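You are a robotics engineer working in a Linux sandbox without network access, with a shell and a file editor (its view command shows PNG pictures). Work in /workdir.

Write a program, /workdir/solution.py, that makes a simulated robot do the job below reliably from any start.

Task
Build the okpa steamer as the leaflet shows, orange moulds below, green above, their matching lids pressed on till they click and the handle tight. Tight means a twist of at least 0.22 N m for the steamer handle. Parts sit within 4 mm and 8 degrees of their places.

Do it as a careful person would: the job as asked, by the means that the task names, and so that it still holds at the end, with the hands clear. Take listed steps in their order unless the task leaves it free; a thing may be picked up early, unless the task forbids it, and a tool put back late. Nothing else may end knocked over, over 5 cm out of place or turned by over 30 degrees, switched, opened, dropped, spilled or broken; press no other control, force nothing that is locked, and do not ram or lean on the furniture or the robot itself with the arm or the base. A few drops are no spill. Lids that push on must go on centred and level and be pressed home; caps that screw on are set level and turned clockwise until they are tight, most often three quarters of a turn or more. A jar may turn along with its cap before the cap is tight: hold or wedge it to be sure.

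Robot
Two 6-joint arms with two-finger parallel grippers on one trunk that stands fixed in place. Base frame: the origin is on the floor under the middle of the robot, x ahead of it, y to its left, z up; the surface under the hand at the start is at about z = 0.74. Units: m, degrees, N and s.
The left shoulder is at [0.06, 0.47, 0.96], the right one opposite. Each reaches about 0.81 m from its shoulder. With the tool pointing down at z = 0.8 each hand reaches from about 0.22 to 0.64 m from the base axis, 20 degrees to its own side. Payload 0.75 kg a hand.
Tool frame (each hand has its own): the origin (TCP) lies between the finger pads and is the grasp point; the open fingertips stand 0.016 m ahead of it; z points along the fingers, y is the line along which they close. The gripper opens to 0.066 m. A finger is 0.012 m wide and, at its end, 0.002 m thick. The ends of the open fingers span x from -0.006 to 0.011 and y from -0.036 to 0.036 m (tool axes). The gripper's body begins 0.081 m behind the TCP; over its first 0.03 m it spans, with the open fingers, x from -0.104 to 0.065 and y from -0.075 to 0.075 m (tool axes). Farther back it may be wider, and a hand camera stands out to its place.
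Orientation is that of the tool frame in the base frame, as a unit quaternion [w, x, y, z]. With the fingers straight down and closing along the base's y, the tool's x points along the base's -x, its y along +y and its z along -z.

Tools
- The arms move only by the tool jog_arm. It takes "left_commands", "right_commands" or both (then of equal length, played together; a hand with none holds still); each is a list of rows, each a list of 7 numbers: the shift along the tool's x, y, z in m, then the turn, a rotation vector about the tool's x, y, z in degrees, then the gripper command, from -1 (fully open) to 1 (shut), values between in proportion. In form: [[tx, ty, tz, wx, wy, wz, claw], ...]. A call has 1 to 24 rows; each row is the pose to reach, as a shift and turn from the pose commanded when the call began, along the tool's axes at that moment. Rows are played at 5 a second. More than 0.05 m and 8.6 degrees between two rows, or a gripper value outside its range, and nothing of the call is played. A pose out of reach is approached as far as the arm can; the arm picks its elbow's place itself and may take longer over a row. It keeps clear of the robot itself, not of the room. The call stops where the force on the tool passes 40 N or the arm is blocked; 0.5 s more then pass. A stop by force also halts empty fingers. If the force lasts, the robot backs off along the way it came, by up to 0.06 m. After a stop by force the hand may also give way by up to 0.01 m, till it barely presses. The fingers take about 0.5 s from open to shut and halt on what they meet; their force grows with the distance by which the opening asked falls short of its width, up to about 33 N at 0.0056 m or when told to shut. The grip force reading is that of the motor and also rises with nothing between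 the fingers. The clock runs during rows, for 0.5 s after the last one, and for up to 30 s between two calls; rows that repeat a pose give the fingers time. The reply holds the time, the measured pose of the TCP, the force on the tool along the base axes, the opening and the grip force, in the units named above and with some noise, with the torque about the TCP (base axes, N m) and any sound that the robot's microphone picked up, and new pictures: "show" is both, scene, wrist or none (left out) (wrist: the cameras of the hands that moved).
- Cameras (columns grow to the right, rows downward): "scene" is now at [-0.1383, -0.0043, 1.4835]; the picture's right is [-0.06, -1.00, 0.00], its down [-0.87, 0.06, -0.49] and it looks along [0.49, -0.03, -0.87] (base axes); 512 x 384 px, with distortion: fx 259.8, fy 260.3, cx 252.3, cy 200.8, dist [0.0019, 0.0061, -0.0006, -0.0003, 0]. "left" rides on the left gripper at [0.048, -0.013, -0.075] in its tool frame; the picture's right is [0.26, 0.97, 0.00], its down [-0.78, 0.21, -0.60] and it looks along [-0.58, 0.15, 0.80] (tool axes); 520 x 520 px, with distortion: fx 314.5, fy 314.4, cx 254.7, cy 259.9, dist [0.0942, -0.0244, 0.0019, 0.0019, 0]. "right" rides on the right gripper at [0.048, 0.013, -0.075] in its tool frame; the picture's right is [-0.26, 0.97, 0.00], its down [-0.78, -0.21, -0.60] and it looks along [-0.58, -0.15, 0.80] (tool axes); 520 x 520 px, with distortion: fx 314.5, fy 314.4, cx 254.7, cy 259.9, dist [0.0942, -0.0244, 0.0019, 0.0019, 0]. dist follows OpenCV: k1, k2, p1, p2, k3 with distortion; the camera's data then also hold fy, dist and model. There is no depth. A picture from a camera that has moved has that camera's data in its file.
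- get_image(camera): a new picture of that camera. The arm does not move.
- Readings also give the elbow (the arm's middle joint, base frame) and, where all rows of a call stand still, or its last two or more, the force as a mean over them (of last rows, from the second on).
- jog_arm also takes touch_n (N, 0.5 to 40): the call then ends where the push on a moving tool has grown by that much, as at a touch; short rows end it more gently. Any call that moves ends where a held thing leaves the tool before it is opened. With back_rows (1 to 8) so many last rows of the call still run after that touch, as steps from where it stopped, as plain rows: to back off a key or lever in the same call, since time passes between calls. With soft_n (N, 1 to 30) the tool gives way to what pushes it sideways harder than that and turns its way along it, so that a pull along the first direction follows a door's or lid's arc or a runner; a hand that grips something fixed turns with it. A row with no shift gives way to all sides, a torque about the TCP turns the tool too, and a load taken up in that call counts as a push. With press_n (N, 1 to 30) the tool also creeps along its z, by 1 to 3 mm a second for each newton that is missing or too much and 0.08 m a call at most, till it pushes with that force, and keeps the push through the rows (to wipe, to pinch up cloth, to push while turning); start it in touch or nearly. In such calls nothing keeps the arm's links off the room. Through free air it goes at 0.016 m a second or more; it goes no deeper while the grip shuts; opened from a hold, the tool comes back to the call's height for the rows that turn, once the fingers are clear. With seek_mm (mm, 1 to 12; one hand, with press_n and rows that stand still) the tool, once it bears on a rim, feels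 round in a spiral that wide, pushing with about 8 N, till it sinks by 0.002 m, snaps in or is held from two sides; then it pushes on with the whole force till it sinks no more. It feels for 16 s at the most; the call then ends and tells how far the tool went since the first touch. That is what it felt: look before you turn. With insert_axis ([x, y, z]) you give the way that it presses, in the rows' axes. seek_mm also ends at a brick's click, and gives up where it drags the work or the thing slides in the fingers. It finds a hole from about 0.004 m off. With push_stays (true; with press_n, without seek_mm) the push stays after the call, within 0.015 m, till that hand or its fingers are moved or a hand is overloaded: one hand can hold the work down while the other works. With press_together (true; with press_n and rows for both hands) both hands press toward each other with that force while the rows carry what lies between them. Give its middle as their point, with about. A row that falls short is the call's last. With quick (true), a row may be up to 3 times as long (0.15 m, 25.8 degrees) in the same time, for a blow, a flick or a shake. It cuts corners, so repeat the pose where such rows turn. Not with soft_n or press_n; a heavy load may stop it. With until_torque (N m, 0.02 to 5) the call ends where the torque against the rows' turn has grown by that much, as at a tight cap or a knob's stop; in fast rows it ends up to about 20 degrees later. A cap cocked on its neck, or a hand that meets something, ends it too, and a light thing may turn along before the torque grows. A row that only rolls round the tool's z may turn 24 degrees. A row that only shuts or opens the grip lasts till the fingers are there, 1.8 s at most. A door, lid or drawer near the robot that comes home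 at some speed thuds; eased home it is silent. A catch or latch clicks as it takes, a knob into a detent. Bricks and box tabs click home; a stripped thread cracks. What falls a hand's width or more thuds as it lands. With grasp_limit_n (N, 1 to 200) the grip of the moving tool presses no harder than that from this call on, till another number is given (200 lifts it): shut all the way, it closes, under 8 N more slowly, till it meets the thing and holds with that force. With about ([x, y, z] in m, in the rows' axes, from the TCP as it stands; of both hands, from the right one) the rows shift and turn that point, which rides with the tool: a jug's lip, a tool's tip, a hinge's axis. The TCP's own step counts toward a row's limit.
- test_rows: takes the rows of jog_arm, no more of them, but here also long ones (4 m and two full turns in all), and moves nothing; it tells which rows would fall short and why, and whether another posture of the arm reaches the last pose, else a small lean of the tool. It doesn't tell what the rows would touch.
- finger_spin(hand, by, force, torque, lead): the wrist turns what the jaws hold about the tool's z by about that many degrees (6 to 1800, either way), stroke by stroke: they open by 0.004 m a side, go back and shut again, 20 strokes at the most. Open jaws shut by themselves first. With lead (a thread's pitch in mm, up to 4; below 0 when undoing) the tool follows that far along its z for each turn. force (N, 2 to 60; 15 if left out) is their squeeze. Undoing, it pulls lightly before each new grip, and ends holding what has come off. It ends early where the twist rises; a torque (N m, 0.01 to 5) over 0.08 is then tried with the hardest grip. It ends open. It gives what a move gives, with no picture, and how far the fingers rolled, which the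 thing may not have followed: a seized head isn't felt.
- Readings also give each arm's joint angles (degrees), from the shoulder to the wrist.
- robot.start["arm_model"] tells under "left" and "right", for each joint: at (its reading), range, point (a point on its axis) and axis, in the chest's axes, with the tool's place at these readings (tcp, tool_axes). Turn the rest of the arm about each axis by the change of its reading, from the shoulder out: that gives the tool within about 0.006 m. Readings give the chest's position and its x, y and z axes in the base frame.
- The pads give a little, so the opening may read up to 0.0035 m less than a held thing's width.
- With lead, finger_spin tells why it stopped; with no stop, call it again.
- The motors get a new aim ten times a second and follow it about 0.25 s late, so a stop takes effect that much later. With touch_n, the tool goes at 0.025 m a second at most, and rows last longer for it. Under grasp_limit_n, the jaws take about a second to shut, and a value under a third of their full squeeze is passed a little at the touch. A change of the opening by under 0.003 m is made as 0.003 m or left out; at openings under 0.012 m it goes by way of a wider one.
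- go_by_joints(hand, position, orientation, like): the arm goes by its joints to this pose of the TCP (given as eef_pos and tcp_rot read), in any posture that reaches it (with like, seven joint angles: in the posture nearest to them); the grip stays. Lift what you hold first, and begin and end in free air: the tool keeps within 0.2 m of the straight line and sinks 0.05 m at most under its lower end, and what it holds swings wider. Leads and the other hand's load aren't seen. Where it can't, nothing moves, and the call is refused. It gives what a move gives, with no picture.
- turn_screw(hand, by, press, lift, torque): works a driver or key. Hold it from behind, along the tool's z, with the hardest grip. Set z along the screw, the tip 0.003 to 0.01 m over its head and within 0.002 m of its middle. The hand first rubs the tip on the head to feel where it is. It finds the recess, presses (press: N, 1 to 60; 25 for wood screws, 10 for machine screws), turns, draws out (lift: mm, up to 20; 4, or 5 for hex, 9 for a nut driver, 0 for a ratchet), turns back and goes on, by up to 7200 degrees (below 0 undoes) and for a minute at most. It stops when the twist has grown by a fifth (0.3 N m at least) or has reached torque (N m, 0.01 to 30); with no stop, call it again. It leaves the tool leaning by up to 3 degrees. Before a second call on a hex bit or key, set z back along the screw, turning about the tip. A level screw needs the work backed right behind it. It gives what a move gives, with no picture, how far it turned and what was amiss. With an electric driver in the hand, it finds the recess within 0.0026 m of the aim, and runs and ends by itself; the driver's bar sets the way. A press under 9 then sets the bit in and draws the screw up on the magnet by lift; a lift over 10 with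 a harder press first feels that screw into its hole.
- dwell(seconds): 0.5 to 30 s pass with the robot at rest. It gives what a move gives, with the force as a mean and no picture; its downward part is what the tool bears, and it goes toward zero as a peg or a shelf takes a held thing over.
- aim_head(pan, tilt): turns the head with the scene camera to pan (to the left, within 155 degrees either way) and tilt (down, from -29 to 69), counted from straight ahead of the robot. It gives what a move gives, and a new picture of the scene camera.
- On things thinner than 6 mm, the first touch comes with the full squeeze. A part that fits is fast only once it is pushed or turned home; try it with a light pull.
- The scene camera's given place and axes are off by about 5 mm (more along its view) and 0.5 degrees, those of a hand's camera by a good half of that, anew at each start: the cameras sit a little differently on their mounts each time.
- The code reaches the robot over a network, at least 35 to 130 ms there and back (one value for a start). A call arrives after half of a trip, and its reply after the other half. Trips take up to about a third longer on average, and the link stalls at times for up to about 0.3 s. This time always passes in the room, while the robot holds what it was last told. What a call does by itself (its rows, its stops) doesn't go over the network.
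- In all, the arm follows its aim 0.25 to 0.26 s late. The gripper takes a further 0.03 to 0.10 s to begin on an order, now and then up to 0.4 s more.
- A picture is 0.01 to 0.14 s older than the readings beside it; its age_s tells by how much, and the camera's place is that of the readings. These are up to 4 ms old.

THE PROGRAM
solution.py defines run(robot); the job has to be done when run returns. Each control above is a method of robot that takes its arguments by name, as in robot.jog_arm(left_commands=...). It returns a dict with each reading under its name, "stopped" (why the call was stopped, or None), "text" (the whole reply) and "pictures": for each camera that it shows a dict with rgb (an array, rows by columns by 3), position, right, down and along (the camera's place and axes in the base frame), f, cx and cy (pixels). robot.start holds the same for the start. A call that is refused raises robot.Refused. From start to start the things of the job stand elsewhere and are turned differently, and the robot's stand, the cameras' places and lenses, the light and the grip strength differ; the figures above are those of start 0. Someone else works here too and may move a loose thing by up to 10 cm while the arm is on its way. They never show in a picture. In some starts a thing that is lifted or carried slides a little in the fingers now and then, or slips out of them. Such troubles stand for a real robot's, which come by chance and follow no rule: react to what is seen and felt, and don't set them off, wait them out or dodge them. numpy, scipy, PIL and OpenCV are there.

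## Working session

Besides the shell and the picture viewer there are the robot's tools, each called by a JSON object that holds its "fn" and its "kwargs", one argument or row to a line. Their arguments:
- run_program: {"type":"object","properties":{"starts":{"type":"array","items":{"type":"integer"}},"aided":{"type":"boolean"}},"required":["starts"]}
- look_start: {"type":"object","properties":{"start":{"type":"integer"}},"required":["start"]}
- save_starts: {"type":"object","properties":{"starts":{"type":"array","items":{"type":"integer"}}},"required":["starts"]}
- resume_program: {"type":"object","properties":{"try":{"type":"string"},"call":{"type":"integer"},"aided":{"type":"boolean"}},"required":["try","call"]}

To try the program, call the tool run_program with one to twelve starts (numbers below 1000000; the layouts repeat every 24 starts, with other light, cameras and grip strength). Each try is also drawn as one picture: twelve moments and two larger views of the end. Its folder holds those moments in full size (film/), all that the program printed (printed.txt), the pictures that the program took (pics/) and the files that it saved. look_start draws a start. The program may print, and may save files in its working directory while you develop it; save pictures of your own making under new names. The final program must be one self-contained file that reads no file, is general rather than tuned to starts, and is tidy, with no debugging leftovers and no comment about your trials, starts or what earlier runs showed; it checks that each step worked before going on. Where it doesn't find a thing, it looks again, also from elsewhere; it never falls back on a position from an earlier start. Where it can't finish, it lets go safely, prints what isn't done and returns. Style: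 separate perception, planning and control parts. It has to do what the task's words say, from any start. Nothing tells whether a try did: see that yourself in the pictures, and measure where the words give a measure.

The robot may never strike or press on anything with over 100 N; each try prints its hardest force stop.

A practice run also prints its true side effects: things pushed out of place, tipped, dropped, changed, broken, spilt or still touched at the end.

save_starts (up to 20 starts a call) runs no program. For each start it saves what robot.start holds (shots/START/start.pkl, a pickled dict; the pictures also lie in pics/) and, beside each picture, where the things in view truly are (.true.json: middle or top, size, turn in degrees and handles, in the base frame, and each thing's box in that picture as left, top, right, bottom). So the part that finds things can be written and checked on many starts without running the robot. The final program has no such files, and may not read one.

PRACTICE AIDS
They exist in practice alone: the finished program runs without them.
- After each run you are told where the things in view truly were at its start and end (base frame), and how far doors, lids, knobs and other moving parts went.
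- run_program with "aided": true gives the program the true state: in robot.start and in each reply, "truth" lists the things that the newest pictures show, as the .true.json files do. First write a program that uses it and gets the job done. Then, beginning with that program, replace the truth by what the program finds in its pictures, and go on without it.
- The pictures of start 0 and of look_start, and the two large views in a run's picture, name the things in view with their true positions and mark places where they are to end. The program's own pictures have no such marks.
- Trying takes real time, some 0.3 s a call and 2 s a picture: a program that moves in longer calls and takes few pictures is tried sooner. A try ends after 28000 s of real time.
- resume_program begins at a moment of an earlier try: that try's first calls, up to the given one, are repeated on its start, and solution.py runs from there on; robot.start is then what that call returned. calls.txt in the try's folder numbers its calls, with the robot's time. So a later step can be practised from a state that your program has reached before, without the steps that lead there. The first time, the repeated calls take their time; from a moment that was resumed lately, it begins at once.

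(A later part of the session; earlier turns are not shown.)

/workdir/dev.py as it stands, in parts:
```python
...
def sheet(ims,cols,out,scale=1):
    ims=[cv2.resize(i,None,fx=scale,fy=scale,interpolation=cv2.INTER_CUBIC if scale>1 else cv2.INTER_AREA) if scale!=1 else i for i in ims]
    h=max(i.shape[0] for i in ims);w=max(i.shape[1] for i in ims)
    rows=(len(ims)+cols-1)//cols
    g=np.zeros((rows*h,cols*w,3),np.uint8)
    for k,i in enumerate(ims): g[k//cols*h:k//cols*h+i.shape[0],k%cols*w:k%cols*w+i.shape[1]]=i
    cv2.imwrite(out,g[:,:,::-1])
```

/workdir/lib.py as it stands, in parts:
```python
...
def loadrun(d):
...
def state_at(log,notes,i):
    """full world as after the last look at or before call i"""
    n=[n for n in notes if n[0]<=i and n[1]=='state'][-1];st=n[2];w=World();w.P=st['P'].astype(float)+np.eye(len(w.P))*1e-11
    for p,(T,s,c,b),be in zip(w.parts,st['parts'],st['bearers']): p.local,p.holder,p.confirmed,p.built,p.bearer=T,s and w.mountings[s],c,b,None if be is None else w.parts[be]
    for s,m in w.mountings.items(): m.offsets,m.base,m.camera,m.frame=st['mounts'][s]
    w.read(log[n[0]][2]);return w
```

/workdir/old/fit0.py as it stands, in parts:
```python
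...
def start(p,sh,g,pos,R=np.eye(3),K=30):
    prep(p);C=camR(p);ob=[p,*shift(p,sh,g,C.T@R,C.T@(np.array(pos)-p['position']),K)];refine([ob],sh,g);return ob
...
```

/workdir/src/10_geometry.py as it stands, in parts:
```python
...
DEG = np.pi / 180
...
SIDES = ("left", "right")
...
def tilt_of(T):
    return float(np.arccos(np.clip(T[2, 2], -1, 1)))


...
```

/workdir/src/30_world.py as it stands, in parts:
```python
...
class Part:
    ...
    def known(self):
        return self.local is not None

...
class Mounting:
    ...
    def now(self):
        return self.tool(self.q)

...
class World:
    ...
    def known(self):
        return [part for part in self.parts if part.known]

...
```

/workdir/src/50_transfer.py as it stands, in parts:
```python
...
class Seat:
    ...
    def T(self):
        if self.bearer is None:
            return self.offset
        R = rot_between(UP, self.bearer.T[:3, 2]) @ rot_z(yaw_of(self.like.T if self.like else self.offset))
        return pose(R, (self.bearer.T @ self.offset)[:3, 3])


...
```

```bash
cd /workdir; cat src/20_vision.py; sed -n 1,22p src/30_world.py; cat sv.sh sh.py t19.py t20.py
```

```text
# ======================================================================================================
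# Perception
# ======================================================================================================

def sample(image, u):
    u = u.astype(np.float32)
    return cv2.remap(image, u[..., 0], u[..., 1], cv2.INTER_LINEAR, borderMode=cv2.BORDER_REPLICATE)


def gradients(image):
    return cv2.Sobel(image, -1, 1, 0, scale=1 / 8), cv2.Sobel(image, -1, 0, 1, scale=1 / 8)


class View:
    """One picture with its lens.  It finds and fits shapes; poses are in the camera's frame."""

    def __init__(self, picture):
        self.pixels = picture["rgb"]
        self.focal = np.array([picture["f"], picture.get("fy", picture["f"])])
        self.centre = np.array([picture["cx"], picture["cy"]])
        self.lens = picture.get("dist", np.zeros(5))
        self.free = np.zeros(self.pixels.shape[:2], np.uint8)
        self.free[3:-3, 3:-3] = 1

    @property
    @lru_cache(maxsize=2)
    def rgb(self):
        return cv2.GaussianBlur(self.pixels.astype(np.float32), (0, 0), 0.6)

    @property
    @lru_cache(maxsize=2)
    def blown(self):
        return cv2.erode((self.rgb.min(axis=2) > 246).astype(np.float32), np.ones((3, 3)))

    @property
    @lru_cache(maxsize=2)
    def tints(self):
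        red, green, blue = cv2.split(np.log(self.rgb + 14))
        return {"orange": np.maximum(red - 0.6 * green - 0.4 * blue, 0),
                "green": np.maximum(green - np.maximum(red, blue), 0), "dark": -0.5 * np.maximum(red, green)}

    def project(self, P):
        k1, k2, p1, p2, k3 = self.lens
        x, y = np.clip(P[..., :2] / np.maximum(P[..., 2:], 1e-4), -1.5, 1.5).T
        r = np.minimum(x * x + y * y, 2.0)
        gain = 1 + r * (k1 + r * (k2 + r * k3))
        bent = [x * gain + 2 * p1 * x * y + p2 * (r + 2 * x * x), y * gain + p1 * (r + 2 * y * y) + 2 * p2 * x * y]
        return np.array(bent).T * self.focal + self.centre

    def ray(self, pixel):
        flat = (pixel - self.centre) / self.focal
        for _ in range(5):
            flat = flat + (pixel - self.project(np.r_[flat, 1])) / self.focal
        return unit(np.r_[flat, 1])

    def shows(self, u):
        x, y = np.clip(np.round(u), 0, np.array(self.free.shape[::-1]) - 1).astype(int).T
        return self.free[y, x] > 0

    def hide(self, corners, margin=3):
        """Leave out what lies behind the convex body with these corners."""
        share = np.linspace(0, 1, 12)[:, None, None, None]
        P = (corners[:, None] * share + corners[None] * (1 - share)).reshape(-1, 3)
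        P = P[(np.abs(P[:, :2]).max(axis=1) < 1.5 * P[:, 2])]
        if len(P):
            hull = cv2.convexHull(np.round(self.project(P)).astype(np.int32))
            cv2.fillConvexPoly(self.free, hull, 0)
            cv2.polylines(self.free, [hull], True, 0, 2 * margin)

    def outline(self, shape, T, others=(), pixels=5.0, whole=False):
        """The shape's edge points that should show, with their pixels, normals and outward sides.

        Each of the others is a shape, its pose, and whether it has the same tint.
        """
        step = pixels * norm(carry(T, shape.middle)) / self.focal[0]
        X, tangents, outward = shape.contour(inverse(T)[:3, 3], step)
        P = carry(T, X)
        u = self.project(P)
        along = unit(self.project(P + 1e-4 * tangents @ T[:3, :3].T) - u)
        keep = (P[:, 2] > 0.02) & (self.shows(u) | whole)
        for other, place, alike in others:
            middle = carry(place, other.middle)
            near = keep & (np.linalg.norm(np.cross(unit(P), middle), axis=1) < other.size)
            if near.any():
                behind = other.depth(inverse(place)[:3, 3], unit(P[near]) @ place[:3, :3])
                keep[near] = behind > np.linalg.norm(P[near], axis=1) - 2 * MM
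                outward[near] *= ~(alike & np.isfinite(behind))
        return X[keep], u[keep], (along[:, ::-1] * [-1, 1])[keep], outward[keep], keep.mean()

    @lru_cache(maxsize=4)
    def field(self, tint, blur):
        """Per pixel: the doubled direction of its edge, and the way in which the tint falls off."""
        gx, gy = gradients(cv2.GaussianBlur(self.rgb, (0, 0), 0.5 * blur))
        doubled = np.dstack([(gx * gx - gy * gy).sum(axis=2), 2 * (gx * gy).sum(axis=2)])
        doubled /= np.linalg.norm(doubled, axis=2, keepdims=True) + 45 / blur ** 2
        falling = np.zeros_like(doubled)
        if tint:
            falling = -np.dstack(gradients(cv2.GaussianBlur(self.tints[tint], (0, 0), 0.5 * blur + 0.3)))
            falling /= np.linalg.norm(falling, axis=2, keepdims=True) + 0.05 / blur
        field = np.dstack([doubled, falling]) * self.free[..., None]
        return cv2.GaussianBlur(field.astype(np.float32), (0, 0), 0.6 * blur)

    def slide(self, shape, tint, T, reach, others=()):
        """Slide the outline over the picture by up to reach pixels: the best score and the pose there."""
        middle = carry(T, shape.middle)
        size = self.focal[0] * shape.size / norm(middle)
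        blur = 1 if size < 30 else 2 if size < 70 else 3
        X, u, n, outward, _ = self.outline(shape, T, others, max(2.5, size / 9), whole=True)
        if len(u) < 8:
            return 0.0, T
        weights = np.column_stack([n[:, 0] ** 2 - n[:, 1] ** 2, 2 * n[:, 0] * n[:, 1], n * outward[:, None]])
        if tint:
            weights[:, :2] *= 0.25
        steps = np.arange(-(reach // blur), reach // blur + 1) * blur
        grid = np.stack(np.meshgrid(steps, steps), axis=-1).reshape(-1, 2)
        values = cv2.remap(self.field(tint, blur), (u[:, None] + grid).astype(np.float32), None, cv2.INTER_LINEAR)
        score = np.einsum("igc,ic->g", values, weights.astype(np.float32))
        score /= np.abs(outward).sum() + 0.25 * len(u) + 3 if tint else len(u) + 3
        best = score.argmax()
        centre = u.mean(axis=0)
        return score[best], pose(rot_between(self.ray(centre), self.ray(centre + grid[best]))) @ T

    def edges(self, tint, u, n, outward, reach):
        """For each outline point, how far along its normal the likeliest edge lies, and how clear it is."""
        s = np.arange(-reach - 1.5, reach + 1.51, 0.5)
        line = u[:, None] + s[:, None] * n[:, None]
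        lines = np.concatenate([line + k * (n[:, ::-1] * [-1, 1])[:, None] for k in (-1.5, 0, 1.5)])
        colour = sample(self.rgb, lines).reshape(3, len(u), -1, 3).mean(axis=0)
        change = np.linalg.norm(colour[:, 3:-1] - colour[:, 1:-3], axis=2)
        before, peak, after = change[:, :-2], change[:, 1:-1], change[:, 2:]
        clear = np.where((peak >= before) & (peak > after), np.clip((peak - 2) / 10, 0, 1), 0)
        if tint:
            level = sample(self.tints[tint], lines).reshape(3, len(u), -1).mean(axis=0)
            fall = (level[:, :-6] - level[:, 6:]) * outward[:, None]
            clear *= np.where(outward[:, None] != 0, np.clip(fall / 0.12, 0, 1), 1)
        merit = clear * np.minimum(peak, 40) ** 0.35 * np.exp(-(s[3:-3] / reach) ** 2)
        i, j = np.arange(len(u)), merit.argmax(axis=1)
        a, b, c = before[i, j], peak[i, j], after[i, j]
        offset = s[3:-3][j] + 0.25 * (a - c) / np.minimum(a - 2 * b + c, -1e-6)
        return np.where(clear[i, j] > 0, offset, 0), clear[i, j]

    def fit(self, shape, tint, T, doubt, reaches, others=()):
        """Pull the outline onto the picture's edges, from T and within doubt (a covariance)."""
        first, prior = T, np.linalg.inv(doubt)
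        size = self.focal[0] * shape.size / norm(carry(T, shape.middle))
        for reach in reaches:
            X, u, n, outward, share = self.outline(shape, T, others, np.clip(size / 12, 2, 5))
            if len(u) < 10:
                return None
            offset, clear = self.edges(tint, u, n, outward, reach)
            found = u + offset[:, None] * n
            for scale in (0.45 * reach, 0.3 * reach, 0.25 * reach):
                P = carry(T, X)
                miss = ((found - self.project(P)) * n).sum(axis=1)
                G = np.column_stack([n, -(n * P[:, :2]).sum(axis=1) / P[:, 2]]) * self.focal[0] / P[:, 2:]
                J = np.hstack([G, np.cross(P - T[:3, 3], G)])
                weight = clear / (1 + (miss / scale) ** 2) / max(scale, 0.8) ** 2
                information, pull = J.T @ (J * weight[:, None]), J.T @ (weight * miss)
                step = np.linalg.solve(information + prior, pull + prior @ difference(first, T))
                T = nudge(T, step[:3], step[3:])
        match = np.minimum(2 * clear, 1) * np.exp(-(miss / (0.8 + size / 250)) ** 2)
        counts = 1.0 + (outward != 0) if tint else 1 - 0.7 * sample(self.blown, u[None])[0]
        covariance = np.linalg.inv(information + np.linalg.inv(spread(0.04, 30 * DEG)))
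        remainder = covariance @ (pull - information @ step)
        return Fit(T, remainder, covariance, np.average(match, weights=counts), len(u), share)

    def locate(self, shape, tint, T, doubt, others=()):
        """Fits of a shape that is expected at T, from as many poses as the doubt calls for."""
        distance = norm(carry(T, shape.middle))
        shift = np.sqrt(np.linalg.eigvalsh(doubt[:3, :3])[-1])
        reach = int(np.clip(3 * shift * self.focal[0] / distance + 8, 0, 75))
        own = np.sqrt(np.diag(turned(doubt, T[:3, :3].T))[3:])
        turns = [np.zeros(3)] + [rot_z(k * 60 * DEG)[0] * tilt for tilt in (6 * DEG, 17 * DEG) for k in range(6)
                                 if own[:2].max() > 0.4 * tilt]
        if len(shape.holes):
            turns += [UP * k * 10 * DEG for k in range(-5, 7) if 0 < abs(k * 10 * DEG) < 2.5 * own[2]]
        about = pose(p=shape.middle)
        starts = [self.slide(shape, tint, T @ about @ pose(rot(turn)) @ inverse(about), reach, others)
                  for turn in turns]
        starts = [start for _, start in sorted(starts, key=lambda s: -s[0])[:5]] + [T]
        doubt = 3 * doubt + spread(2 * MM, 2 * DEG)
        wide = np.clip(self.focal[0] * shape.size / distance / 8, 3, 9)
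        fits = [self.fit(shape, tint, start, doubt, (wide, 0.7 * wide, 0.4 * wide + 1, 2.5, 2), others)
                for start in starts]
        return list(filter(None, fits + [self.fit(shape, tint, T, doubt / 3, (3, 2.5, 2), others)]))


class Fit:
    """A fitted pose, with the share of the outline that matched (quality) and the share that showed.

    T plus remainder is what the picture alone says, and covariance is how sure that is.
    """

    def __init__(self, T, remainder, covariance, quality, count, share):
        self.T, self.remainder, self.covariance = T, remainder, covariance
        self.quality, self.count, self.share = quality, count, share

    def measurement(self, shape, camera, expected):
        """The difference from the expected pose and its covariance, in the frame that camera is given in."""
        distance = norm(self.T[:3, 3])
        sight = np.r_[self.T[:3, 3], 0, 0, 0]
        floor = spread(0.2 * MM + 0.002 * distance, 0.4 * DEG) + np.outer(sight, sight) * 0.006 ** 2
        seen = spun_like(shape, camera @ nudge(self.T, self.remainder[:3], self.remainder[3:]), expected)
        return difference(seen, expected), turned(2 * self.covariance + floor, camera[:3, :3])


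def measure_mount(side, reply):
    """Where the hand's camera truly sits, from where the open fingers show in its picture."""
    view, fingers = View(reply["pictures"][side]), Fingers(reply[side + "_grip_width"])
    nominal = inverse(CAMERA_MOUNT[side])
    fits = [view.fit(fingers, "dark", nudge(nominal, np.array([x, y, 0]) * 3 * MM), spread(5 * MM, 0.15 * DEG),
                     (30, 20, 12, 6, 3, 2)) for x, y in ((0, 0), (1, 1), (1, -1), (-1, 1), (-1, -1))]
    best = max(filter(None, fits), key=lambda fit: fit.quality)
    return inverse(best.T), best.quality


def resting_poses(shape, fallen=False):
    """How a shape may rest about the origin of a level top: as it was laid out, or else after a fall."""
    def lying(height, slope, count):
        return [pose(rot_z(2 * np.pi * k / count), UP * height) @ pose(rot_y(np.pi / 2 - slope * DEG))
                @ pose(p=-shape.middle) for k in range(count)]

    if shape is TIER:
        return [pose(rot_z(k * 15 * DEG)) for k in range(8)]
    if shape is HANDLE:
        return [pose()] if fallen else lying(0.0157, 7.3, 14)
    if not fallen or shape is FOOT:
        return [pose()]
    if shape is SPACER:
        return lying(shape.radius, 0, 16)[:8]
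    if shape is MOULD:
        return lying(0.028, 0, 10) + [pose(rot_y(np.pi), UP * shape.height)]
    return lying(0.015, -55, 8)


def scan(view, camera, kind, rests, others=(), level=TABLE + BOARD / 2):
    """All the places at a level where this kind of part seems to rest: (score, pose), best first."""
#!/bin/bash
# sv.sh run from to [grep -v pattern]
f=$(ls -d /workdir/runs/$1*|head -1)/say.txt
awk -v a=${2:-0} -v b=${3:-99999} '{n=substr($1,2)+0; if($1 !~ /^#/ || (n>=a && n<=b)) print}' $f | grep -vE "${4:-  look .*\[\] }" | sed -E "s/['\"]?(left|right) joints allow[^]]*\]['\"]?,? ?//g; s/  +/ /g; s/\[ /[/g" | cut -c1-${W:-200}
from lib import *
a=sys.argv
show(a[1],[int(x) for x in a[2].split(',')],cols=int(a[3]) if len(a)>3 else 4,scale=float(a[4]) if len(a)>4 else .75)
log,notes=loadrun(a[1])
for n in notes:
    if n[1]=='fit' and str(n[0]) in a[2].split(','): print(n[0],n[2][0],n[4],'held'*n[5],'q %.2f sh %.2f'%(n[6],n[7]),np.round(np.r_[n[8][:3]/MM,n[8][3:]/DEG],1),'chi %.0f'%n[9])
from lib import *
for run,i,kind in (('019_start175',188,'orange lid'),('019_start176',411,'green lid'),('019_start178',422,'handle'),('019_start179',429,'green lid'),('019_start170',325,'spacer')):
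    log,notes=loadrun(run);w=state_at(log,notes,i)
    ps=[p for p in w.lying_about() if p.kind==kind and not p.built]
    if not ps: print(run,'none');continue
    p=ps[0];print(run,kind,p.T[:3,3],'tilt %.0f'%(tilt_of(p.T)/DEG),'axis',p.T[:3,2],'foot',w.foot.T[:2,3])
    for s in SIDES:
        c=pick_stances(w,s,p);print('  pick',s,c.min(axis=1).round(1))
    built=w.built()
    for b in built[1:]: w.forget(b)
    print('  bare foot',[round(pick_stances(w,s,p).min(),1) for s in SIDES])
    w.forget(w.foot);print('  no foot',[round(pick_stances(w,s,p).min(),1) for s in SIDES])
    for o in w.known():
        if o is not p: w.forget(o)
    print('  alone',[pick_stances(w,s,p).min(axis=1).round(1) for s in SIDES])
from lib import *
for k in range(24):
    T=json.load(open(glob.glob(f'shots/{k}/pics/*scene.true.json')[0]))
    T=T if isinstance(T,list) else T.get('things') or list(T.values())[0]
    out=[]
    for t in T:
        c=np.array(t['centre']);d=[norm((c-SHOULDER[s])[:2]) for s in SIDES]
        if min(d)>.66 and 'board' not in t['name']: out.append('%s(%.2f,%.2f) d%.3f t%d'%(t['name'].replace('steamer ',''),c[0],c[1],min(d),t['tilt']))
    print(k,*out,sep=' | ')
```

View /workdir/start0/pics/000_scene.png

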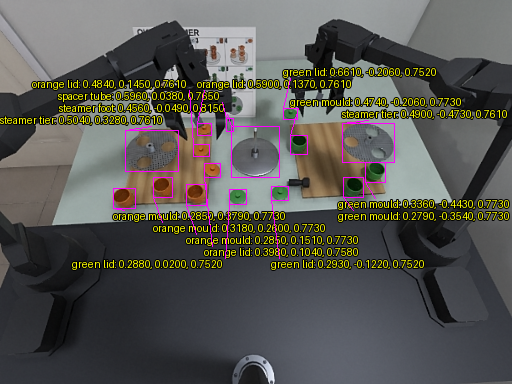

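```bash
cd /workdir; export OMP_NUM_THREADS=1 OPENBLAS_NUM_THREADS=1; python t20.py; python t19.py
```

```text
0 | spacer tube(0.60,0.04) d0.688 t0
1 | spacer tube(0.69,0.18) d0.690 t0
2 | green lid(0.67,-0.07) d0.728 t0
3 | green lid(0.61,-0.11) d0.661 t0
4
5
6 | green lid(0.66,-0.13) d0.690 t0
7 | orange lid(0.67,-0.07) d0.728 t0 | green lid(0.67,-0.17) d0.674 t15
8 | green lid(0.65,-0.02) d0.740 t13
9 | orange lid(0.68,0.10) d0.722 t0 | green lid(0.66,-0.16) d0.671 t23
10
11 | foot(0.56,0.02) d0.674 t0 | spacer tube(0.68,0.19) d0.677 t0 | green lid(0.70,-0.16) d0.708 t22
12 | green lid(0.64,-0.03) d0.730 t0
13 | green lid(0.70,-0.13) d0.729 t0
14 | green lid(0.66,-0.09) d0.709 t0
15 | green lid(0.72,-0.26) d0.693 t0
16 | green lid(0.69,-0.18) d0.695 t0
17 | orange lid(0.58,0.02) d0.689 t0 | green lid(0.69,-0.28) d0.664 t0 | green lid(0.76,-0.40) d0.708 t0
18
19 | foot(0.53,0.00) d0.664 t0 | orange lid(0.65,0.14) d0.677 t15 | green lid(0.63,-0.13) d0.663 t18
20 | spacer tube(0.63,0.08) d0.689 t0 | green lid(0.72,-0.15) d0.730 t0
21
22 | green lid(0.61,-0.07) d0.680 t20
23 | green lid(0.75,-0.22) d0.729 t0
019_start175 orange lid [0.54 0.06 0.8 ] tilt 0 axis [ 0.   -0.01  1.  ] foot [0.51 0.01]
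  pick left [inf 2.5 1.2 0.9 1.  1.5 2.1 2.  1.7]
  pick right [inf inf inf inf inf inf inf inf inf]
  bare foot [np.float64(0.0), np.float64(inf)]
  no foot [np.float64(0.0), np.float64(0.2)]
  alone [array([inf, 1.8, 0. , 0. , 0.2, 0.6, 0.8, 1. , 0.7]), array([inf, inf, inf, 2.5, 0.8, 0.2, 0.5, inf, 1.2])]
019_start176 green lid [ 0.65 -0.02  0.74] tilt 13 axis [-0.    0.22  0.97] foot [0.55 0.09]
  pick left [inf inf inf inf inf inf inf inf inf]
  pick right [inf inf inf inf inf inf inf inf inf]
  bare foot [np.float64(inf), np.float64(inf)]
  no foot [np.float64(inf), np.float64(inf)]
  alone [array([inf, inf, inf, inf, inf, inf, inf, inf, inf]), array([inf, inf, inf, inf, inf, inf, inf, inf, inf])]
019_start178 handle [ 0.68 -0.11  0.75] tilt 83 axis [-0.84  0.52  0.12] foot [0.51 0.05]
  pick left [inf inf inf inf inf inf inf inf inf inf inf inf inf inf inf inf]
  pick right [inf inf inf inf inf inf inf inf inf inf inf inf inf inf inf inf]
  bare foot [np.float64(inf), np.float64(inf)]
  no foot [np.float64(inf), np.float64(inf)]
  alone [array([inf, inf, inf, inf, inf, inf, inf, inf, inf, inf, inf, inf, inf, inf, inf, inf]), array([inf, inf, inf, inf, inf, inf, inf, inf, inf, inf, inf, inf, inf, inf, inf, inf])]
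019_start179 green lid [ 0.7  -0.16  0.74] tilt 22 axis [ 0.37 -0.04  0.93] foot [0.56 0.02]
  pick left [inf inf inf inf inf inf inf inf inf]
  pick right [inf inf inf inf inf inf inf inf inf]
  bare foot [np.float64(inf), np.float64(inf)]
  no foot [np.float64(inf), np.float64(inf)]
  alone [array([inf, inf, inf, inf, inf, inf, inf, inf, inf]), array([inf, inf, inf, inf, inf, inf, inf, inf, inf])]
019_start170 spacer [ 0.4  -0.15  0.75] tilt 3 axis [-0.05  0.03  1.  ] foot [0.52 0.01]
  pick left [inf inf inf 7.5 4.8 3.7 3.3 3.2 3.3 8.7 inf inf inf 3.  inf inf]
  pick right [0.  0.  0.3 0.9 1.  1.2 1.2 1.2 1.4 2.1 inf inf 0.1 0.6 inf inf]
  bare foot [np.float64(3.0), np.float64(0.0)]
  no foot [np.float64(3.0), np.float64(0.0)]
  alone [array([inf, inf, inf, 0.6, 0.2, 0.6, 0.9, 1.3, 1.7, 6.7, inf, inf, inf, 1. , inf, inf]), array([0. , 0. , 0.2, 0.8, 0.9, 1. , 1. , 1.1, 1.2, 1.3, inf, inf, 0.1, 0.3, inf, inf])]
```

```bash
cd /workdir; cat t10.py | head -40; python - <<'E'
import pickle,json
s=pickle.load(open('shots/0/start.pkl','rb'))
print(s['text'][:1500])
for j in s['arm_model']['left']['joints'] if 'joints' in s['arm_model']['left'] else []: print(j)
print(s['arm_model']['left'].keys())
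E
```

```text
from lib import *
from multiprocessing import Pool
def truth_world(st):
    w=World();tr=[]
    for f in glob.glob(f'shots/{st}/pics/*scene.true.json'):
        d=json.load(open(f));tr=d if isinstance(d,list) else d.get('things',d)
    for k,T,tilt in truth_parts(tr):
        p=w.missing(k)[0];w.put(p,T,spread(.001,.01))
    return w
def job(st):
    w=truth_world(st);t0=time.process_time();o=['%d foot %s'%(st,w.foot.T[:2,3])]
    K=lambda k:[p for p in w.parts if p.kind==k and p.known and not p.built]
    yaw=plan_tier_yaw(w,K('orange mould')[0]);o.append('yaw %d'%round(yaw/DEG))
    def do(kind,seats):
        seats=list(seats);done=[];o.append('|'+kind)
        while seats and K(kind):
            ps=K(kind)
            if len(ps)>len(seats): part,seat,c,side=min((plan_next(w,[p],seats) for p in ps),key=lambda x:x[2])
            else: part,seat,c,side=plan_next(w,ps,seats)
            o.append('%s%.1f'%(side[0],c))
            if c>RELAY_COST:
                c2,s2,stop=plan_relay(w,part,seat,lambda p,r:True);o.append('(relay %.1f %s)'%(c2,stop.T[:2,3] if stop else None))
            part.local=seat.T;part.built=True;seats.remove(seat);done.append(part)
        return done
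    t1,=do('tier',[Seat(w.foot,pose(rot_z(yaw),UP*.032),.118,2)])
    ms=do('orange mould',hole_seats(t1));do('orange lid',[Seat(m,pose(p=UP*.0412),.007,20) for m in ms])
    do('spacer',[Seat(w.foot,pose(p=UP*.057),.093,2)])
    t2,=do('tier',[Seat(w.foot,pose(p=UP*.107),.043,2,t1)])
    ms=do('green mould',hole_seats(t2));do('green lid',[Seat(m,pose(p=UP*.0412),.007,20) for m in ms])
    print(' '.join(o),'t %.0f'%(time.process_time()-t0),flush=True)
if __name__=='__main__':
    Pool(2).map(job,[int(a) for a in sys.argv[1:]],1)
time_s: 0.0
left_eef_pos: [0.2745, 0.0916, 1.0621]
left_tcp_rot: [-0.005, 0.003, 1.0, 0.01]
left_ft_force: [0.0, 0.0, -0.1]
left_ft_torque: [0.03, -0.01, -0.01]
left_grip_width: 0.066
left_grip_force: 0.1
left_joint angles: [60.4, 16.2, 0.0, 68.0, 0.1, 97.1, 60.1]
left_elbow: [0.1299, 0.3469, 1.2308]
right_eef_pos: [0.4143, -0.2082, 0.9834]
right_tcp_rot: [-0.008, -0.002, 1.0, -0.006]
right_ft_force: [0.3, 0.1, 0.3]
right_ft_torque: [0.0, 0.0, -0.03]
right_grip_width: 0.066
right_grip_force: 0.0
right_joint angles: [36.5, 17.7, 0.0, 80.8, 0.0, 82.7, 36.2]
right_elbow: [0.1791, -0.3818, 1.2282]
chest position: [-0.0001, 0.0001, 0.9599]
chest axes: [[1.0, 0.0, 0.0], [0.0, 1.0, 0.0], [0.0, 0.0, 1.0]]
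head pan, tilt: [-3.6, 60.7]
dict_keys(['at', 'range', 'point', 'axis', 'slides', 'tcp', 'tool_axes'])
```

```bash
cd /workdir; export OMP_NUM_THREADS=1 OPENBLAS_NUM_THREADS=1; W=200 ./sv.sh 019_start170 196 222; cat t21.py; python t21.py 019_start170 200 222; ls runs/019_start170*; ls runs/019_start170*/film
```

```text
#196 pick err [0.4 0.4 -0.6 -0. 0. 0.1]
#197 width 0.0162
#199 grip change [0. 0.1 -0.4 0.3 -0.4 -0.1] True
#205 hover [-0.8 0.1 117.9 0.5 0.1 -0. ]
#208 entry [0.7 -0.3 10.5 0.2 0. -0. ] [0.4 -0.2 10.2 0.2 0.1 -0. ]
#209 down [-0.4 -0.5 -0.4 -0.2 0.4 -0. ]
#210 pushed 8 [0.6 -0.6 -1.5 -0.1 0.1 0. ] [-6.5, -5.2, 11.0] 0.0162 []
#211 pushed 16 [0.4 -0.9 -3. -0. 0.2 -0. ] [-3.0, -3.1, 18.3] 0.0162 ['heard: snap']
#215 look ['l', 'r'] [('orange lid', 0)] 7
#215 released [-0.4 0.4 -0.4 0.2 -0.3 -0. ] True
#215 new survey for spacer
# true movements of things between pictures (aided logs): t21.py run [from to]
from lib import *
log,notes=loadrun(sys.argv[1]);a,b=(int(sys.argv[2]),int(sys.argv[3])) if len(sys.argv)>2 else (0,9999)
seen=[]
for i,(n,k,r) in enumerate(log):
    if not isinstance(r,dict) or not r.get('pictures'): continue
    for t in r.get('truth') or []:
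        c=np.array(t['centre'])
        if not any(nm==t['name'] and norm(c-p)<.004 and abs(tl-t['tilt'])<4 for nm,p,tl in seen):
            seen.append((t['name'],c,t['tilt']))
            if a<=i<=b and i>47: print(i,t['name'],t['centre'],'tilt',t['tilt'])
205 orange lid [0.541, -0.045, 0.927] tilt 0
208 orange lid [0.542, -0.045, 0.819] tilt 0
215 orange mould [0.652, -0.059, 0.769] tilt 92
215 orange lid [0.631, -0.08, 0.768] tilt 92
215 orange lid [0.538, -0.046, 0.809] tilt 2
215 green lid [0.722, -0.09, 0.752] tilt 0
calls.txt
film
film.png
log.pkl
pics
printed.txt
say.txt
solution.py
00_0s.png
01_44s.png
02_72s.png
03_115s.png
04_202s.png
05_307s.png
06_383s.png
07_545s.png
08_735s.png
09_909s.png
10_937s.png
11_978s.png
```

```bash
cd /workdir; export OMP_NUM_THREADS=1 OPENBLAS_NUM_THREADS=1; python sh.py 019_start170 208,215 2 1 | tail -20; python - <<'E'
from lib import *
log,notes=loadrun('019_start170')
for i in range(208,216):
    n,k,r=log[i]; 
    print(i,n,r['time_s'],[ (s,np.round(r[s+'_eef_pos'],4),r[s+'_ft_force'],r[s+'_grip_width']) for s in SIDES if s+'_commands' in k],[l for l in r['text'].split('\n') if 'heard' in l])
for i in (208,215):
  print(i,[(t['name'],t['centre'],t['tilt'],t['yaw']) for t in log[i][2]['truth'] if 'orange' in t['name'] or 'steamer' in t['name']])
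w=state_at(log,notes,208)
for s in SIDES: print(s,w.mountings[s].now[:3,3],w.mountings[s].now[:3,2])
E
```

```text
208 l foot  q 0.81 sh 0.45 [ 1.6  0.2 -0.6 -0.  -0.7  0. ] chi 2
208 l tier  q 0.80 sh 0.52 [ 0.8 -0.3 -0.6 -0.8 -0.1 -0.3] chi 3
208 l orange mould  q 0.67 sh 0.43 [-1.6  2.3  1.2  2.2  0.6 -0. ] chi 3
208 l orange mould  q 0.74 sh 0.43 [-0.7 -0.1  0.1 -0.4  0.7 -0. ] chi 0
208 l orange mould  q 0.67 sh 0.43 [-3.6  5.4  2.9  1.7  1.3 -0. ] chi 3
208 l orange lid  q 0.73 sh 0.97 [ 0.3 -0.5 -0.3 -0.7 -0.  -0. ] chi 1
208 l orange lid  q 0.79 sh 0.92 [ 1.7 -1.2 -0.9 -0.2  0.   0. ] chi 1
208 l orange lid held q 0.61 sh 0.53 [ 13.4 -13.8 -10.5  -2.9  -2.4   0. ] chi 3
208 r tier  q 0.71 sh 0.22 [ 0.2 -0.4  0.   0.7 -0.4  0.5] chi 3
208 r orange mould  q 0.70 sh 0.58 [ 0.6  0.1  0.4 -0.1 -0.5  0. ] chi 2
208 r orange lid held q 0.81 sh 0.64 [-0.2  0.   0.2  0.1 -0.2 -0. ] chi 0
215 l foot  q 0.81 sh 0.41 [ 0.8 -0.8 -0.6 -0.4 -0.5 -0. ] chi 1
215 l tier  q 0.72 sh 0.50 [ 0.6  0.4 -0.4  0.6 -1.1  0.4] chi 3
215 l orange mould  q 0.62 sh 0.43 [-1.6  7.6  2.3  2.9  1.3  0. ] chi 16
215 l orange mould  q 0.60 sh 0.39 [-9.   8.4  8.4  1.8 -3.1 -0. ] chi 8
215 l orange lid  q 0.73 sh 0.97 [ 0.3  1.   0.4 -0.5 -0.3 -0. ] chi 1
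215 l orange lid  q 0.79 sh 0.75 [-5.6 -0.1 -0.1  1.6 -1.  -0. ] chi 7
215 r tier  q 0.79 sh 0.30 [-0.2  0.1  0.5  0.9 -0.1 -1.1] chi 3
215 r orange lid  q 0.74 sh 0.27 [ 0.4  0.8 -0.8  0.2  0.6  0. ] chi 0
215 r orange lid  q 0.77 sh 0.98 [-3.7  2.3  1.7  0.3 -0.7 -0. ] chi 10
208 jog_arm 526.5 [('left', array([0.34, 0.15, 0.98]), [-3.4, 3.3, -1.1], 0.066), ('right', array([ 0.55, -0.05,  0.83]), [-10.3, -9.1, 1.8], 0.0162)] []
209 jog_arm 529.6 [('right', array([ 0.55, -0.05,  0.82]), [-10.7, -8.4, 3.9], 0.0162)] []
210 jog_arm 530.8 [('right', array([ 0.55, -0.05,  0.82]), [-6.5, -5.2, 11.0], 0.0162)] []
211 jog_arm 531.9 [('right', array([ 0.55, -0.05,  0.82]), [-3.0, -3.1, 18.3], 0.0162)] ['heard: snap']
212 jog_arm 533.2 [('right', array([ 0.55, -0.05,  0.82]), [3.7, 1.9, -0.2], 0.0162)] []
213 jog_arm 534.8 [('right', array([ 0.55, -0.05,  0.82]), [3.9, 2.4, -0.6], 0.0312)] []
214 jog_arm 537.1 [('right', array([ 0.53, -0.07,  0.88]), [11.2, 9.2, -2.3], 0.0312)] []
215 jog_arm 538.9 [('left', array([0.34, 0.14, 0.98]), [-2.2, 2.7, 0.5], 0.066), ('right', array([ 0.53, -0.07,  0.88]), [-1.3, -1.1, 0.7], 0.066)] []
208 [('steamer foot', [0.515, 0.01, 0.815], 0, -90.0), ('steamer tier', [0.557, 0.316, 0.761], 0, -87.0), ('orange mould', [0.455, 0.013, 0.779], 0, -123.0), ('orange mould', [0.542, -0.045, 0.779], 0, -5.0), ('orange mould', [0.548, 0.059, 0.779], 0, 95.0), ('steamer tier', [0.515, 0.009, 0.786], 0, -34.0), ('orange lid', [0.548, 0.059, 0.809], 0, -100.0), ('orange lid', [0.455, 0.013, 0.809], 0, -127.0), ('orange lid', [0.542, -0.045, 0.819], 0, 64.0)]
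215 [('steamer foot', [0.515, 0.01, 0.815], 0, -90.0), ('steamer tier', [0.557, 0.316, 0.761], 0, -87.0), ('orange mould', [0.456, 0.017, 0.779], 2, -128.0), ('orange mould', [0.538, -0.045, 0.778], 2, -8.0), ('orange mould', [0.652, -0.059, 0.769], 92, 134.0), ('steamer tier', [0.515, 0.01, 0.787], 2, -37.0), ('orange lid', [0.631, -0.08, 0.768], 92, -45.0), ('orange lid', [0.456, 0.016, 0.809], 2, -132.0), ('orange lid', [0.538, -0.046, 0.809], 2, 60.0)]
left [0.35 0.15 0.98] [ 0.48 -0.48 -0.74]
right [ 0.54 -0.04  0.83] [ 0.27  0.31 -0.91]
```

View /workdir/tmp/a.png

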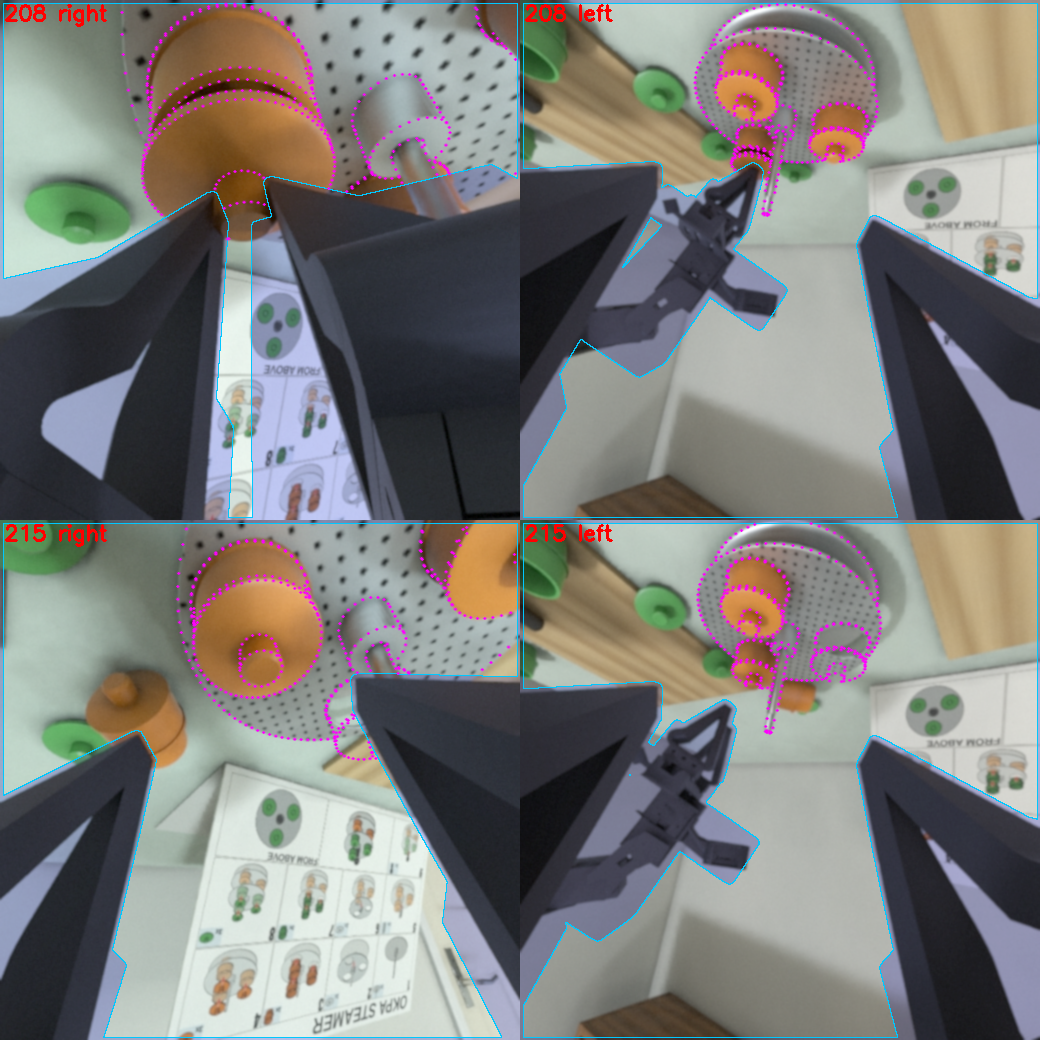

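```bash
cd /workdir; export OMP_NUM_THREADS=1 OPENBLAS_NUM_THREADS=1; grep -n "does not click" runs/019_start177*/say.txt | head -2; n=$(grep "does not click" runs/019_start177*/say.txt | head -1 | sed 's/^#\([0-9]*\).*/\1/'); W=150 ./sv.sh 019_start177 $((n-22)) $((n+24)); cat t23.py; python t23.py 019 | tail -70 | cut -c1-150
```

```text
259:#421 SETBACK Setback('the green lid does not click')
272:#436 SETBACK Setback('the green lid does not click')
#400 approach green lid right lean 35 moved [-0.3 -0.2 0. -0.3 0.1 0. ]
#402 pick err [0.4 -0.1 0.8 0.1 0. 0.1]
#403 width 0.0164
#405 grip change [-0.6 0.4 -0.1 -0.8 0.3 0.6] True
#409 hover [1.2 -1.4 34.6 2.5 -4. -0. ]
#412 entry [-0.2 -0.7 10.8 -0.2 0.1 0. ] [-0.1 -0.9 10.4 -0.1 -0.1 0. ]
#413 down [-1.1 0.8 0.6 0. -0.2 -0. ]
#414 pushed 8 [-1.4 1.6 -2.3 0. -0.2 -0. ] [1.7, 1.5, 9.8] 0.0164 []
#415 pushed 16 [-1.6 1.6 -3.3 -0.3 -0.4 0. ] [2.6, 3.4, 18.7] 0.0164 []
#416 pushed 19 [-1.6 1.9 -3.8 -0.3 -0.6 0. ] [2.8, 3.7, 22.7] 0.0164 []
#417 pushed 22 [-1.9 1.6 -4. -0.5 -0.7 0. ] [-7.5, -8.4, 22.2] 0.0164 []
#418 pushed 25 [-2.2 1.6 -4.1 -0.6 -0.8 0. ] [2.2, 3.6, 26.5] 0.0164 []
#419 pushed 28 [-2.3 1.6 -4.4 -0.8 -1. 0. ] [-2.1, -2.1, 28.5] 0.0166 []
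#420 pushed 31 [-2.3 1.6 -5. -0.8 -1. 0. ] [1.1, 4.1, 34.1] 0.0166 []
#421 SETBACK Setback('the green lid does not click')
#424 hover [-0.2 0.5 36. -0.1 -0.1 0. ]
#427 entry [-0.1 0.2 10.7 0.1 0. -0. ] [-0.1 0. 10.3 0.1 0. -0. ]
#428 down [0.1 0. 0.9 0.2 -0.1 -0. ]
#429 pushed 8 [-0.6 0.6 -2.6 -0.2 -0.2 0. ] [-4.8, -6.5, 9.3] 0.0164 []
#430 pushed 16 [-1. 0.8 -2.8 -0.4 -0.2 0. ] [0.0, 1.1, 18.9] 0.0164 []
#431 pushed 19 [-1.1 0.8 -3.2 -0.3 -0.4 0. ] [-2.1, -0.1, 21.7] 0.0164 []
#432 pushed 22 [-1.3 0.6 -3.7 -0.6 -0.6 0. ] [-8.2, -7.1, 21.6] 0.0164 []
#433 pushed 25 [-1.4 0.7 -4. -0.6 -0.7 0. ] [-3.2, -2.2, 27.5] 0.0164 []
#434 pushed 28 [-1.2 0.8 -4.3 -0.7 -0.8 0. ] [3.3, 4.4, 31.4] 0.0164 []
#435 pushed 31 [-1.5 0.6 -4.8 -0.8 -0.9 0. ] [-9.7, -7.5, 31.3] 0.0166 []
#436 SETBACK Setback('the green lid does not click')
#439 hover [-0.5 -0.2 32.9 -0.1 0.2 0. ]
#442 entry [-0. -0.6 9.6 -0.1 -0. 0. ] [-0.4 -0.8 9.4 -0.1 -0. 0. ]
#443 down [-0.5 0.9 0.8 0.1 0.1 -0. ]
#444 pushed 8 [-1.2 1.5 -2.2 0.3 -0.2 -0. ] [7.3, 8.8, 12.9] 0.0164 []
#445 pushed 16 [-1.6 1.4 -3.1 -0.1 -0.4 0. ] [-5.0, -4.0, 18.2] 0.0164 []
from lib import *
import re
rows=[]
for d in sorted(glob.glob('runs/%s*'%sys.argv[1])):
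    log,notes=pickle.load(open(d+'/log.pkl','rb'));kind=None;cur=[]
    L=open(d+'/say.txt').read().split('\n')
    for l in L:
        m=re.match(r'#(\d+) ===== (?:then )?([a-z ]+?) (left|right)',l)
        if m: kind,side=m[2],m[3]
        m=re.match(r'#(\d+) pushed (\S+) \[([^\]]*)\] \[([^\]]*)\]',l)
        if m and kind.endswith('lid') and float(m[2])>=8:
            cur.append((int(m[1]),float(m[2]),np.array(m[3].split(),float),eval('['+m[4]+']')))
            if 'snap' in l or float(m[2])==31:
                i=cur[0][0];w=state_at(log,notes,i);w.read(log[i][2]);T=w.mountings[side].now
                rad=unit((carry(T,PAD)-w.foot.T[:3,3])[:2]);ld=unit(-T[:2,0]);tan=np.array([-rad[1],rad[0]])
                x=cur[1][2] if len(cur)>1 else cur[0][2];y=cur[-1][2]
                rows.append((cur[-1][1]+('snap' not in l),'%s %d %s lean %2.0f rel %4.0f | at16 rad %4.1f tan %4.1f z %4.1f | end F %4.1f rad %4.1f tan %4.1f z %4.1f'%(d[-3:],i,kind[0],np.arccos(-T[2,2])/DEG,np.arctan2(ld@tan,ld@rad)/DEG,x[:2]@rad,x[:2]@tan,x[2],cur[-1][3][2],y[:2]@rad,y[:2]@tan,y[2])))
                cur=[]
rows.sort()
for k,(f,s) in enumerate(rows):
    if f>19 and 'x' not in s[:0] or k%4==0: print(f,s)
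16.0 168 158 o lean 26 rel  120 | at16 rad  0.9 tan -1.7 z -3.2 | end F 18.2 rad  0.9 tan -1.7 z -3.2
16.0 171 416 g lean 45 rel  -90 | at16 rad  2.4 tan  1.0 z -4.8 | end F 16.9 rad  2.4 tan  1.0 z -4.8
16.0 178 186 o lean 26 rel  -77 | at16 rad  0.7 tan  0.3 z -3.0 | end F 18.5 rad  0.7 tan  0.3 z -3.0
16.0 179 388 g lean 25 rel  134 | at16 rad  2.1 tan  0.6 z -5.1 | end F 18.6 rad  2.1 tan  0.6 z -5.1
19.0 168 421 g lean 35 rel -112 | at16 rad  2.5 tan -0.1 z -3.4 | end F 19.7 rad  2.5 tan -0.1 z -4.6
19.0 169 201 o lean 41 rel  -90 | at16 rad  1.1 tan  2.4 z -2.5 | end F 19.7 rad  1.3 tan  2.9 z -3.3
19.0 171 391 g lean 24 rel  -61 | at16 rad  2.0 tan  1.2 z -4.4 | end F 18.3 rad  2.1 tan  2.4 z -5.4
19.0 173 290 o lean 25 rel   81 | at16 rad  1.4 tan -0.0 z -2.5 | end F 19.6 rad  1.4 tan  0.0 z -3.4
19.0 174 161 o lean 15 rel -165 | at16 rad  1.6 tan  0.7 z -2.3 | end F 23.0 rad  2.1 tan  0.1 z -3.5
19.0 174 392 g lean 25 rel  -80 | at16 rad  1.0 tan  0.7 z -4.1 | end F 19.9 rad  1.0 tan  0.2 z -5.1
19.0 176 218 o lean 40 rel  139 | at16 rad  0.6 tan -1.0 z -2.6 | end F 21.8 rad  1.0 tan -0.7 z -3.0
19.0 177 370 g lean 25 rel  140 | at16 rad  1.0 tan -0.3 z -4.4 | end F 20.5 rad  1.1 tan -0.4 z -5.4
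19.0 178 388 g lean 40 rel  -80 | at16 rad  1.1 tan -0.0 z -3.4 | end F 19.2 rad  1.2 tan  0.2 z -4.4
22.0 171 217 o lean 25 rel  -74 | at16 rad  1.4 tan  0.4 z -2.9 | end F 22.5 rad  1.4 tan  1.0 z -4.1
22.0 172 208 o lean 45 rel  -99 | at16 rad  1.0 tan -1.2 z -2.1 | end F 23.5 rad  1.0 tan -1.9 z -3.2
22.0 174 413 g lean 40 rel   53 | at16 rad  2.3 tan -2.6 z -3.8 | end F 21.9 rad  2.6 tan -3.6 z -5.2
25.0 179 417 g lean 45 rel   98 | at16 rad  2.3 tan -0.2 z -3.3 | end F 25.8 rad  2.0 tan -0.4 z -4.4
28.0 176 398 g lean 51 rel  133 | at16 rad  1.7 tan  1.0 z -2.7 | end F 29.4 rad  2.4 tan  0.9 z -4.5
32.0 168 206 o lean 26 rel -101 | at16 rad  2.7 tan -2.4 z  2.4 | end F 35.1 rad  3.1 tan  0.5 z -1.4
32.0 177 414 g lean 31 rel  -79 | at16 rad  2.3 tan  0.1 z -3.3 | end F 34.1 rad  2.7 tan  0.6 z -5.0
32.0 177 429 g lean 31 rel  -79 | at16 rad  1.3 tan  0.2 z -2.8 | end F 31.3 rad  1.5 tan  0.7 z -4.8
32.0 177 444 g lean 31 rel  -80 | at16 rad  2.1 tan  0.2 z -3.1 | end F 35.1 rad  2.7 tan  1.0 z -4.8
32.0 177 459 g lean 31 rel  -80 | at16 rad  2.1 tan -0.6 z -2.7 | end F 34.6 rad  2.5 tan  0.4 z -4.8
32.0 177 475 g lean 31 rel  -91 | at16 rad  1.1 tan -0.5 z -2.8 | end F 32.0 rad  1.9 tan  0.1 z -4.7
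32.0 177 491 g lean 31 rel  -92 | at16 rad  1.5 tan  0.4 z -2.8 | end F 34.9 rad  2.0 tan  0.8 z -4.3
32.0 177 507 g lean 31 rel  -91 | at16 rad  0.5 tan -0.2 z -2.7 | end F 32.2 rad  1.3 tan  0.1 z -4.1
```

```bash
cd /workdir; export OMP_NUM_THREADS=1 OPENBLAS_NUM_THREADS=1; W=170 ./sv.sh 019_start170 215 999 | cut -c1-170 | head -50; cat mkstate.py; cat t18.py; sed -n 22,36p src/30_world.py
```

```text
#215 look ['l', 'r'] [('orange lid', 0)] 7
#215 released [-0.4 0.4 -0.4 0.2 -0.3 -0. ] True
#215 new survey for spacer
#264 ===== spacer right 1.4
#268 look ['r'] [('spacer', 0)] 3
#275 find_again spacer [None] was [0.4 -0.15 0.74]
#275 SETBACK Setback('the spacer is not where it was')
#277 new survey for spacer
#324 ===== spacer left inf
#325 relay inf None None
#325 SETBACK Setback('the spacer cannot be gripped')
#327 ===== spacer left inf
#329 relay inf None None
#329 SETBACK Setback('the spacer cannot be gripped')
#331 ===== spacer left inf
#333 relay inf None None
#333 SETBACK Setback('the spacer cannot be gripped')
#335 ===== spacer left inf
#337 relay inf None None
#337 SETBACK Setback('the spacer cannot be gripped')
#339 ===== spacer left inf
#341 relay inf None None
#341 SETBACK Setback('the spacer cannot be gripped')
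#343 ===== spacer left inf
#345 relay inf None None
#345 SETBACK Setback('the spacer cannot be gripped')
"""mkstate.py run call -> exp/state.py (state noted after the look at that call)"""
from lib import *
import base64,zlib
run,i=sys.argv[1],int(sys.argv[2]);log,notes=loadrun(run)
st=[n for n in notes if n[0]==i and n[1]=='state']
if st: st=st[-1][2]
else:
    w,_,_=world_at(log,notes,i);C=commands(log)[i];held=sys.argv[3]
    parts=[]
    for p in w.parts:
        h=p.kind=='handle'
        parts.append((inverse(w.mountings[held].now)@p.T if h else p.local,held if h else None,True,p.known and not h and gap(p.shape,p.T,FOOT,w.foot.T)<.08))
    st=dict(P=w.P,parts=parts,mounts={s:(m.offsets,m.base,m.camera,m.frame) for s,m in w.mountings.items()},
        arms={s:(np.zeros(6),np.zeros(6),0 if s==held else .066,backward(s,C[s]),True) for s in SIDES})
open('exp/state.py','w').write('STATE=%r\n'%base64.b64encode(zlib.compress(pickle.dumps(st))).decode())
# replay survey of a run offline; peak memory
from lib import *
import resource
def rss(): return resource.getrusage(resource.RUSAGE_SELF).ru_maxrss//1024
log,notes=loadrun(sys.argv[1]);print('base',rss());t=time.process_time()
w=World();st=full(log[0][2]);w.read(st)
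for s,m in w.mountings.items(): m.camera,_=measure_mount(s,st)
shots=[]
for n,k,r in log[1:48]:
    if not isinstance(r,dict): continue
    if 'left_eef_pos' in r: w.read(r)
    for c,p in full(r).get('pictures',{}).items():
        if c=='scene': w.spot(p,('foot','tier','handle'))
        else: shots.append(Shot(w,c,p));w.observe(shots[-1],w.lying_about())
print(len(shots),'shots',rss(),time.process_time()-t)
w.search(shots,[k for k in KINDS if k!='handle']);print('search',rss(),time.process_time()-t,[p.kind for p in w.parts if not p.known])
    """All the places at a level where this kind of part seems to rest: (score, pose), best first."""
    shape, tint, _ = KINDS[kind]
    back, spacing, found = inverse(camera), 0.07, []
    faint = 0.12 + np.median(view.tints[tint]) if tint else 0
    for x in np.arange(0.25, 0.76, spacing):
        for y in np.arange(-0.70, 0.71, spacing):
            middle = carry(back, np.array([x, y, level + 0.015]))
            u, reach = view.project(middle), int(0.62 * spacing * view.focal[0] / norm(middle))
            column, row = np.maximum(u - reach, 0).astype(int)
            window = np.s_[row:max(int(u[1]) + reach, 0), column:max(int(u[0]) + reach, 0)]
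            tinted = view.free[window] > 0
            if tint:
                tinted &= view.tints[tint][window] > faint
            if not 0.05 < middle[2] or reach > 90 or reach < 26 * (shape.size < 0.03) or not tinted.any():
                continue
```

```bash
cd /workdir; export OMP_NUM_THREADS=1 OPENBLAS_NUM_THREADS=1; python - <<'E'
from lib import *
log,notes=loadrun('019_start170')
for i in (264,268,330,345,360):
    try: w=state_at(log,notes,i)
    except Exception as e: print(e);continue
    print(i,[(p.kind,np.round(p.T[:3,3],3).tolist(),round(tilt_of(p.T)/DEG)) for p in w.known() if p.kind in('spacer','handle')])
print([t for t in log[0][2]['truth'] if 'spacer' in t['name']],[t for n,k,r in log if isinstance(r,dict) for t in r.get('truth') or [] if 'spacer' in t['name']][-1])
ims=[cv2.cvtColor(cv2.imread(log[i][2]['pictures'][c]['file']),cv2.COLOR_BGR2RGB) for i,c in ((268,'right'),)]
ims+=[cv2.cvtColor(cv2.imread(p['file']),cv2.COLOR_BGR2RGB) for n,k,r in log[320:330] if isinstance(r,dict) for c,p in (r.get('pictures') or {}).items() if c=='scene'][:1]
ims[1]=cv2.resize(ims[1][40:300,120:380],(520,520),interpolation=cv2.INTER_CUBIC)
sheet(ims,2,'tmp/a.png',1)
E
```

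```text
264 [('handle', [0.401, -0.33, 0.758], 82)]
268 [('handle', [0.401, -0.331, 0.758], 82), ('spacer', [0.402, -0.152, 0.746], 3)]
330 [('handle', [0.401, -0.331, 0.758], 82), ('spacer', [0.402, -0.152, 0.746], 3)]
345 [('handle', [0.401, -0.331, 0.758], 82), ('spacer', [0.402, -0.152, 0.746], 3)]
360 [('handle', [0.401, -0.331, 0.758], 82), ('spacer', [0.402, -0.152, 0.746], 3)]
[{'name': 'spacer tube', 'centre': [0.357, 0.09, 0.751], 'size': [0.022, 0.021, 0.05], 'yaw': -171.0, 'tilt': 90, 'foot_top_z': [0.738, 0.764]}] {'name': 'spacer tube', 'centre': [0.361, 0.09, 0.75], 'size': [0.022, 0.021, 0.05], 'yaw': -171.0, 'tilt': 90, 'foot_top_z': [0.74, 0.761]}
```

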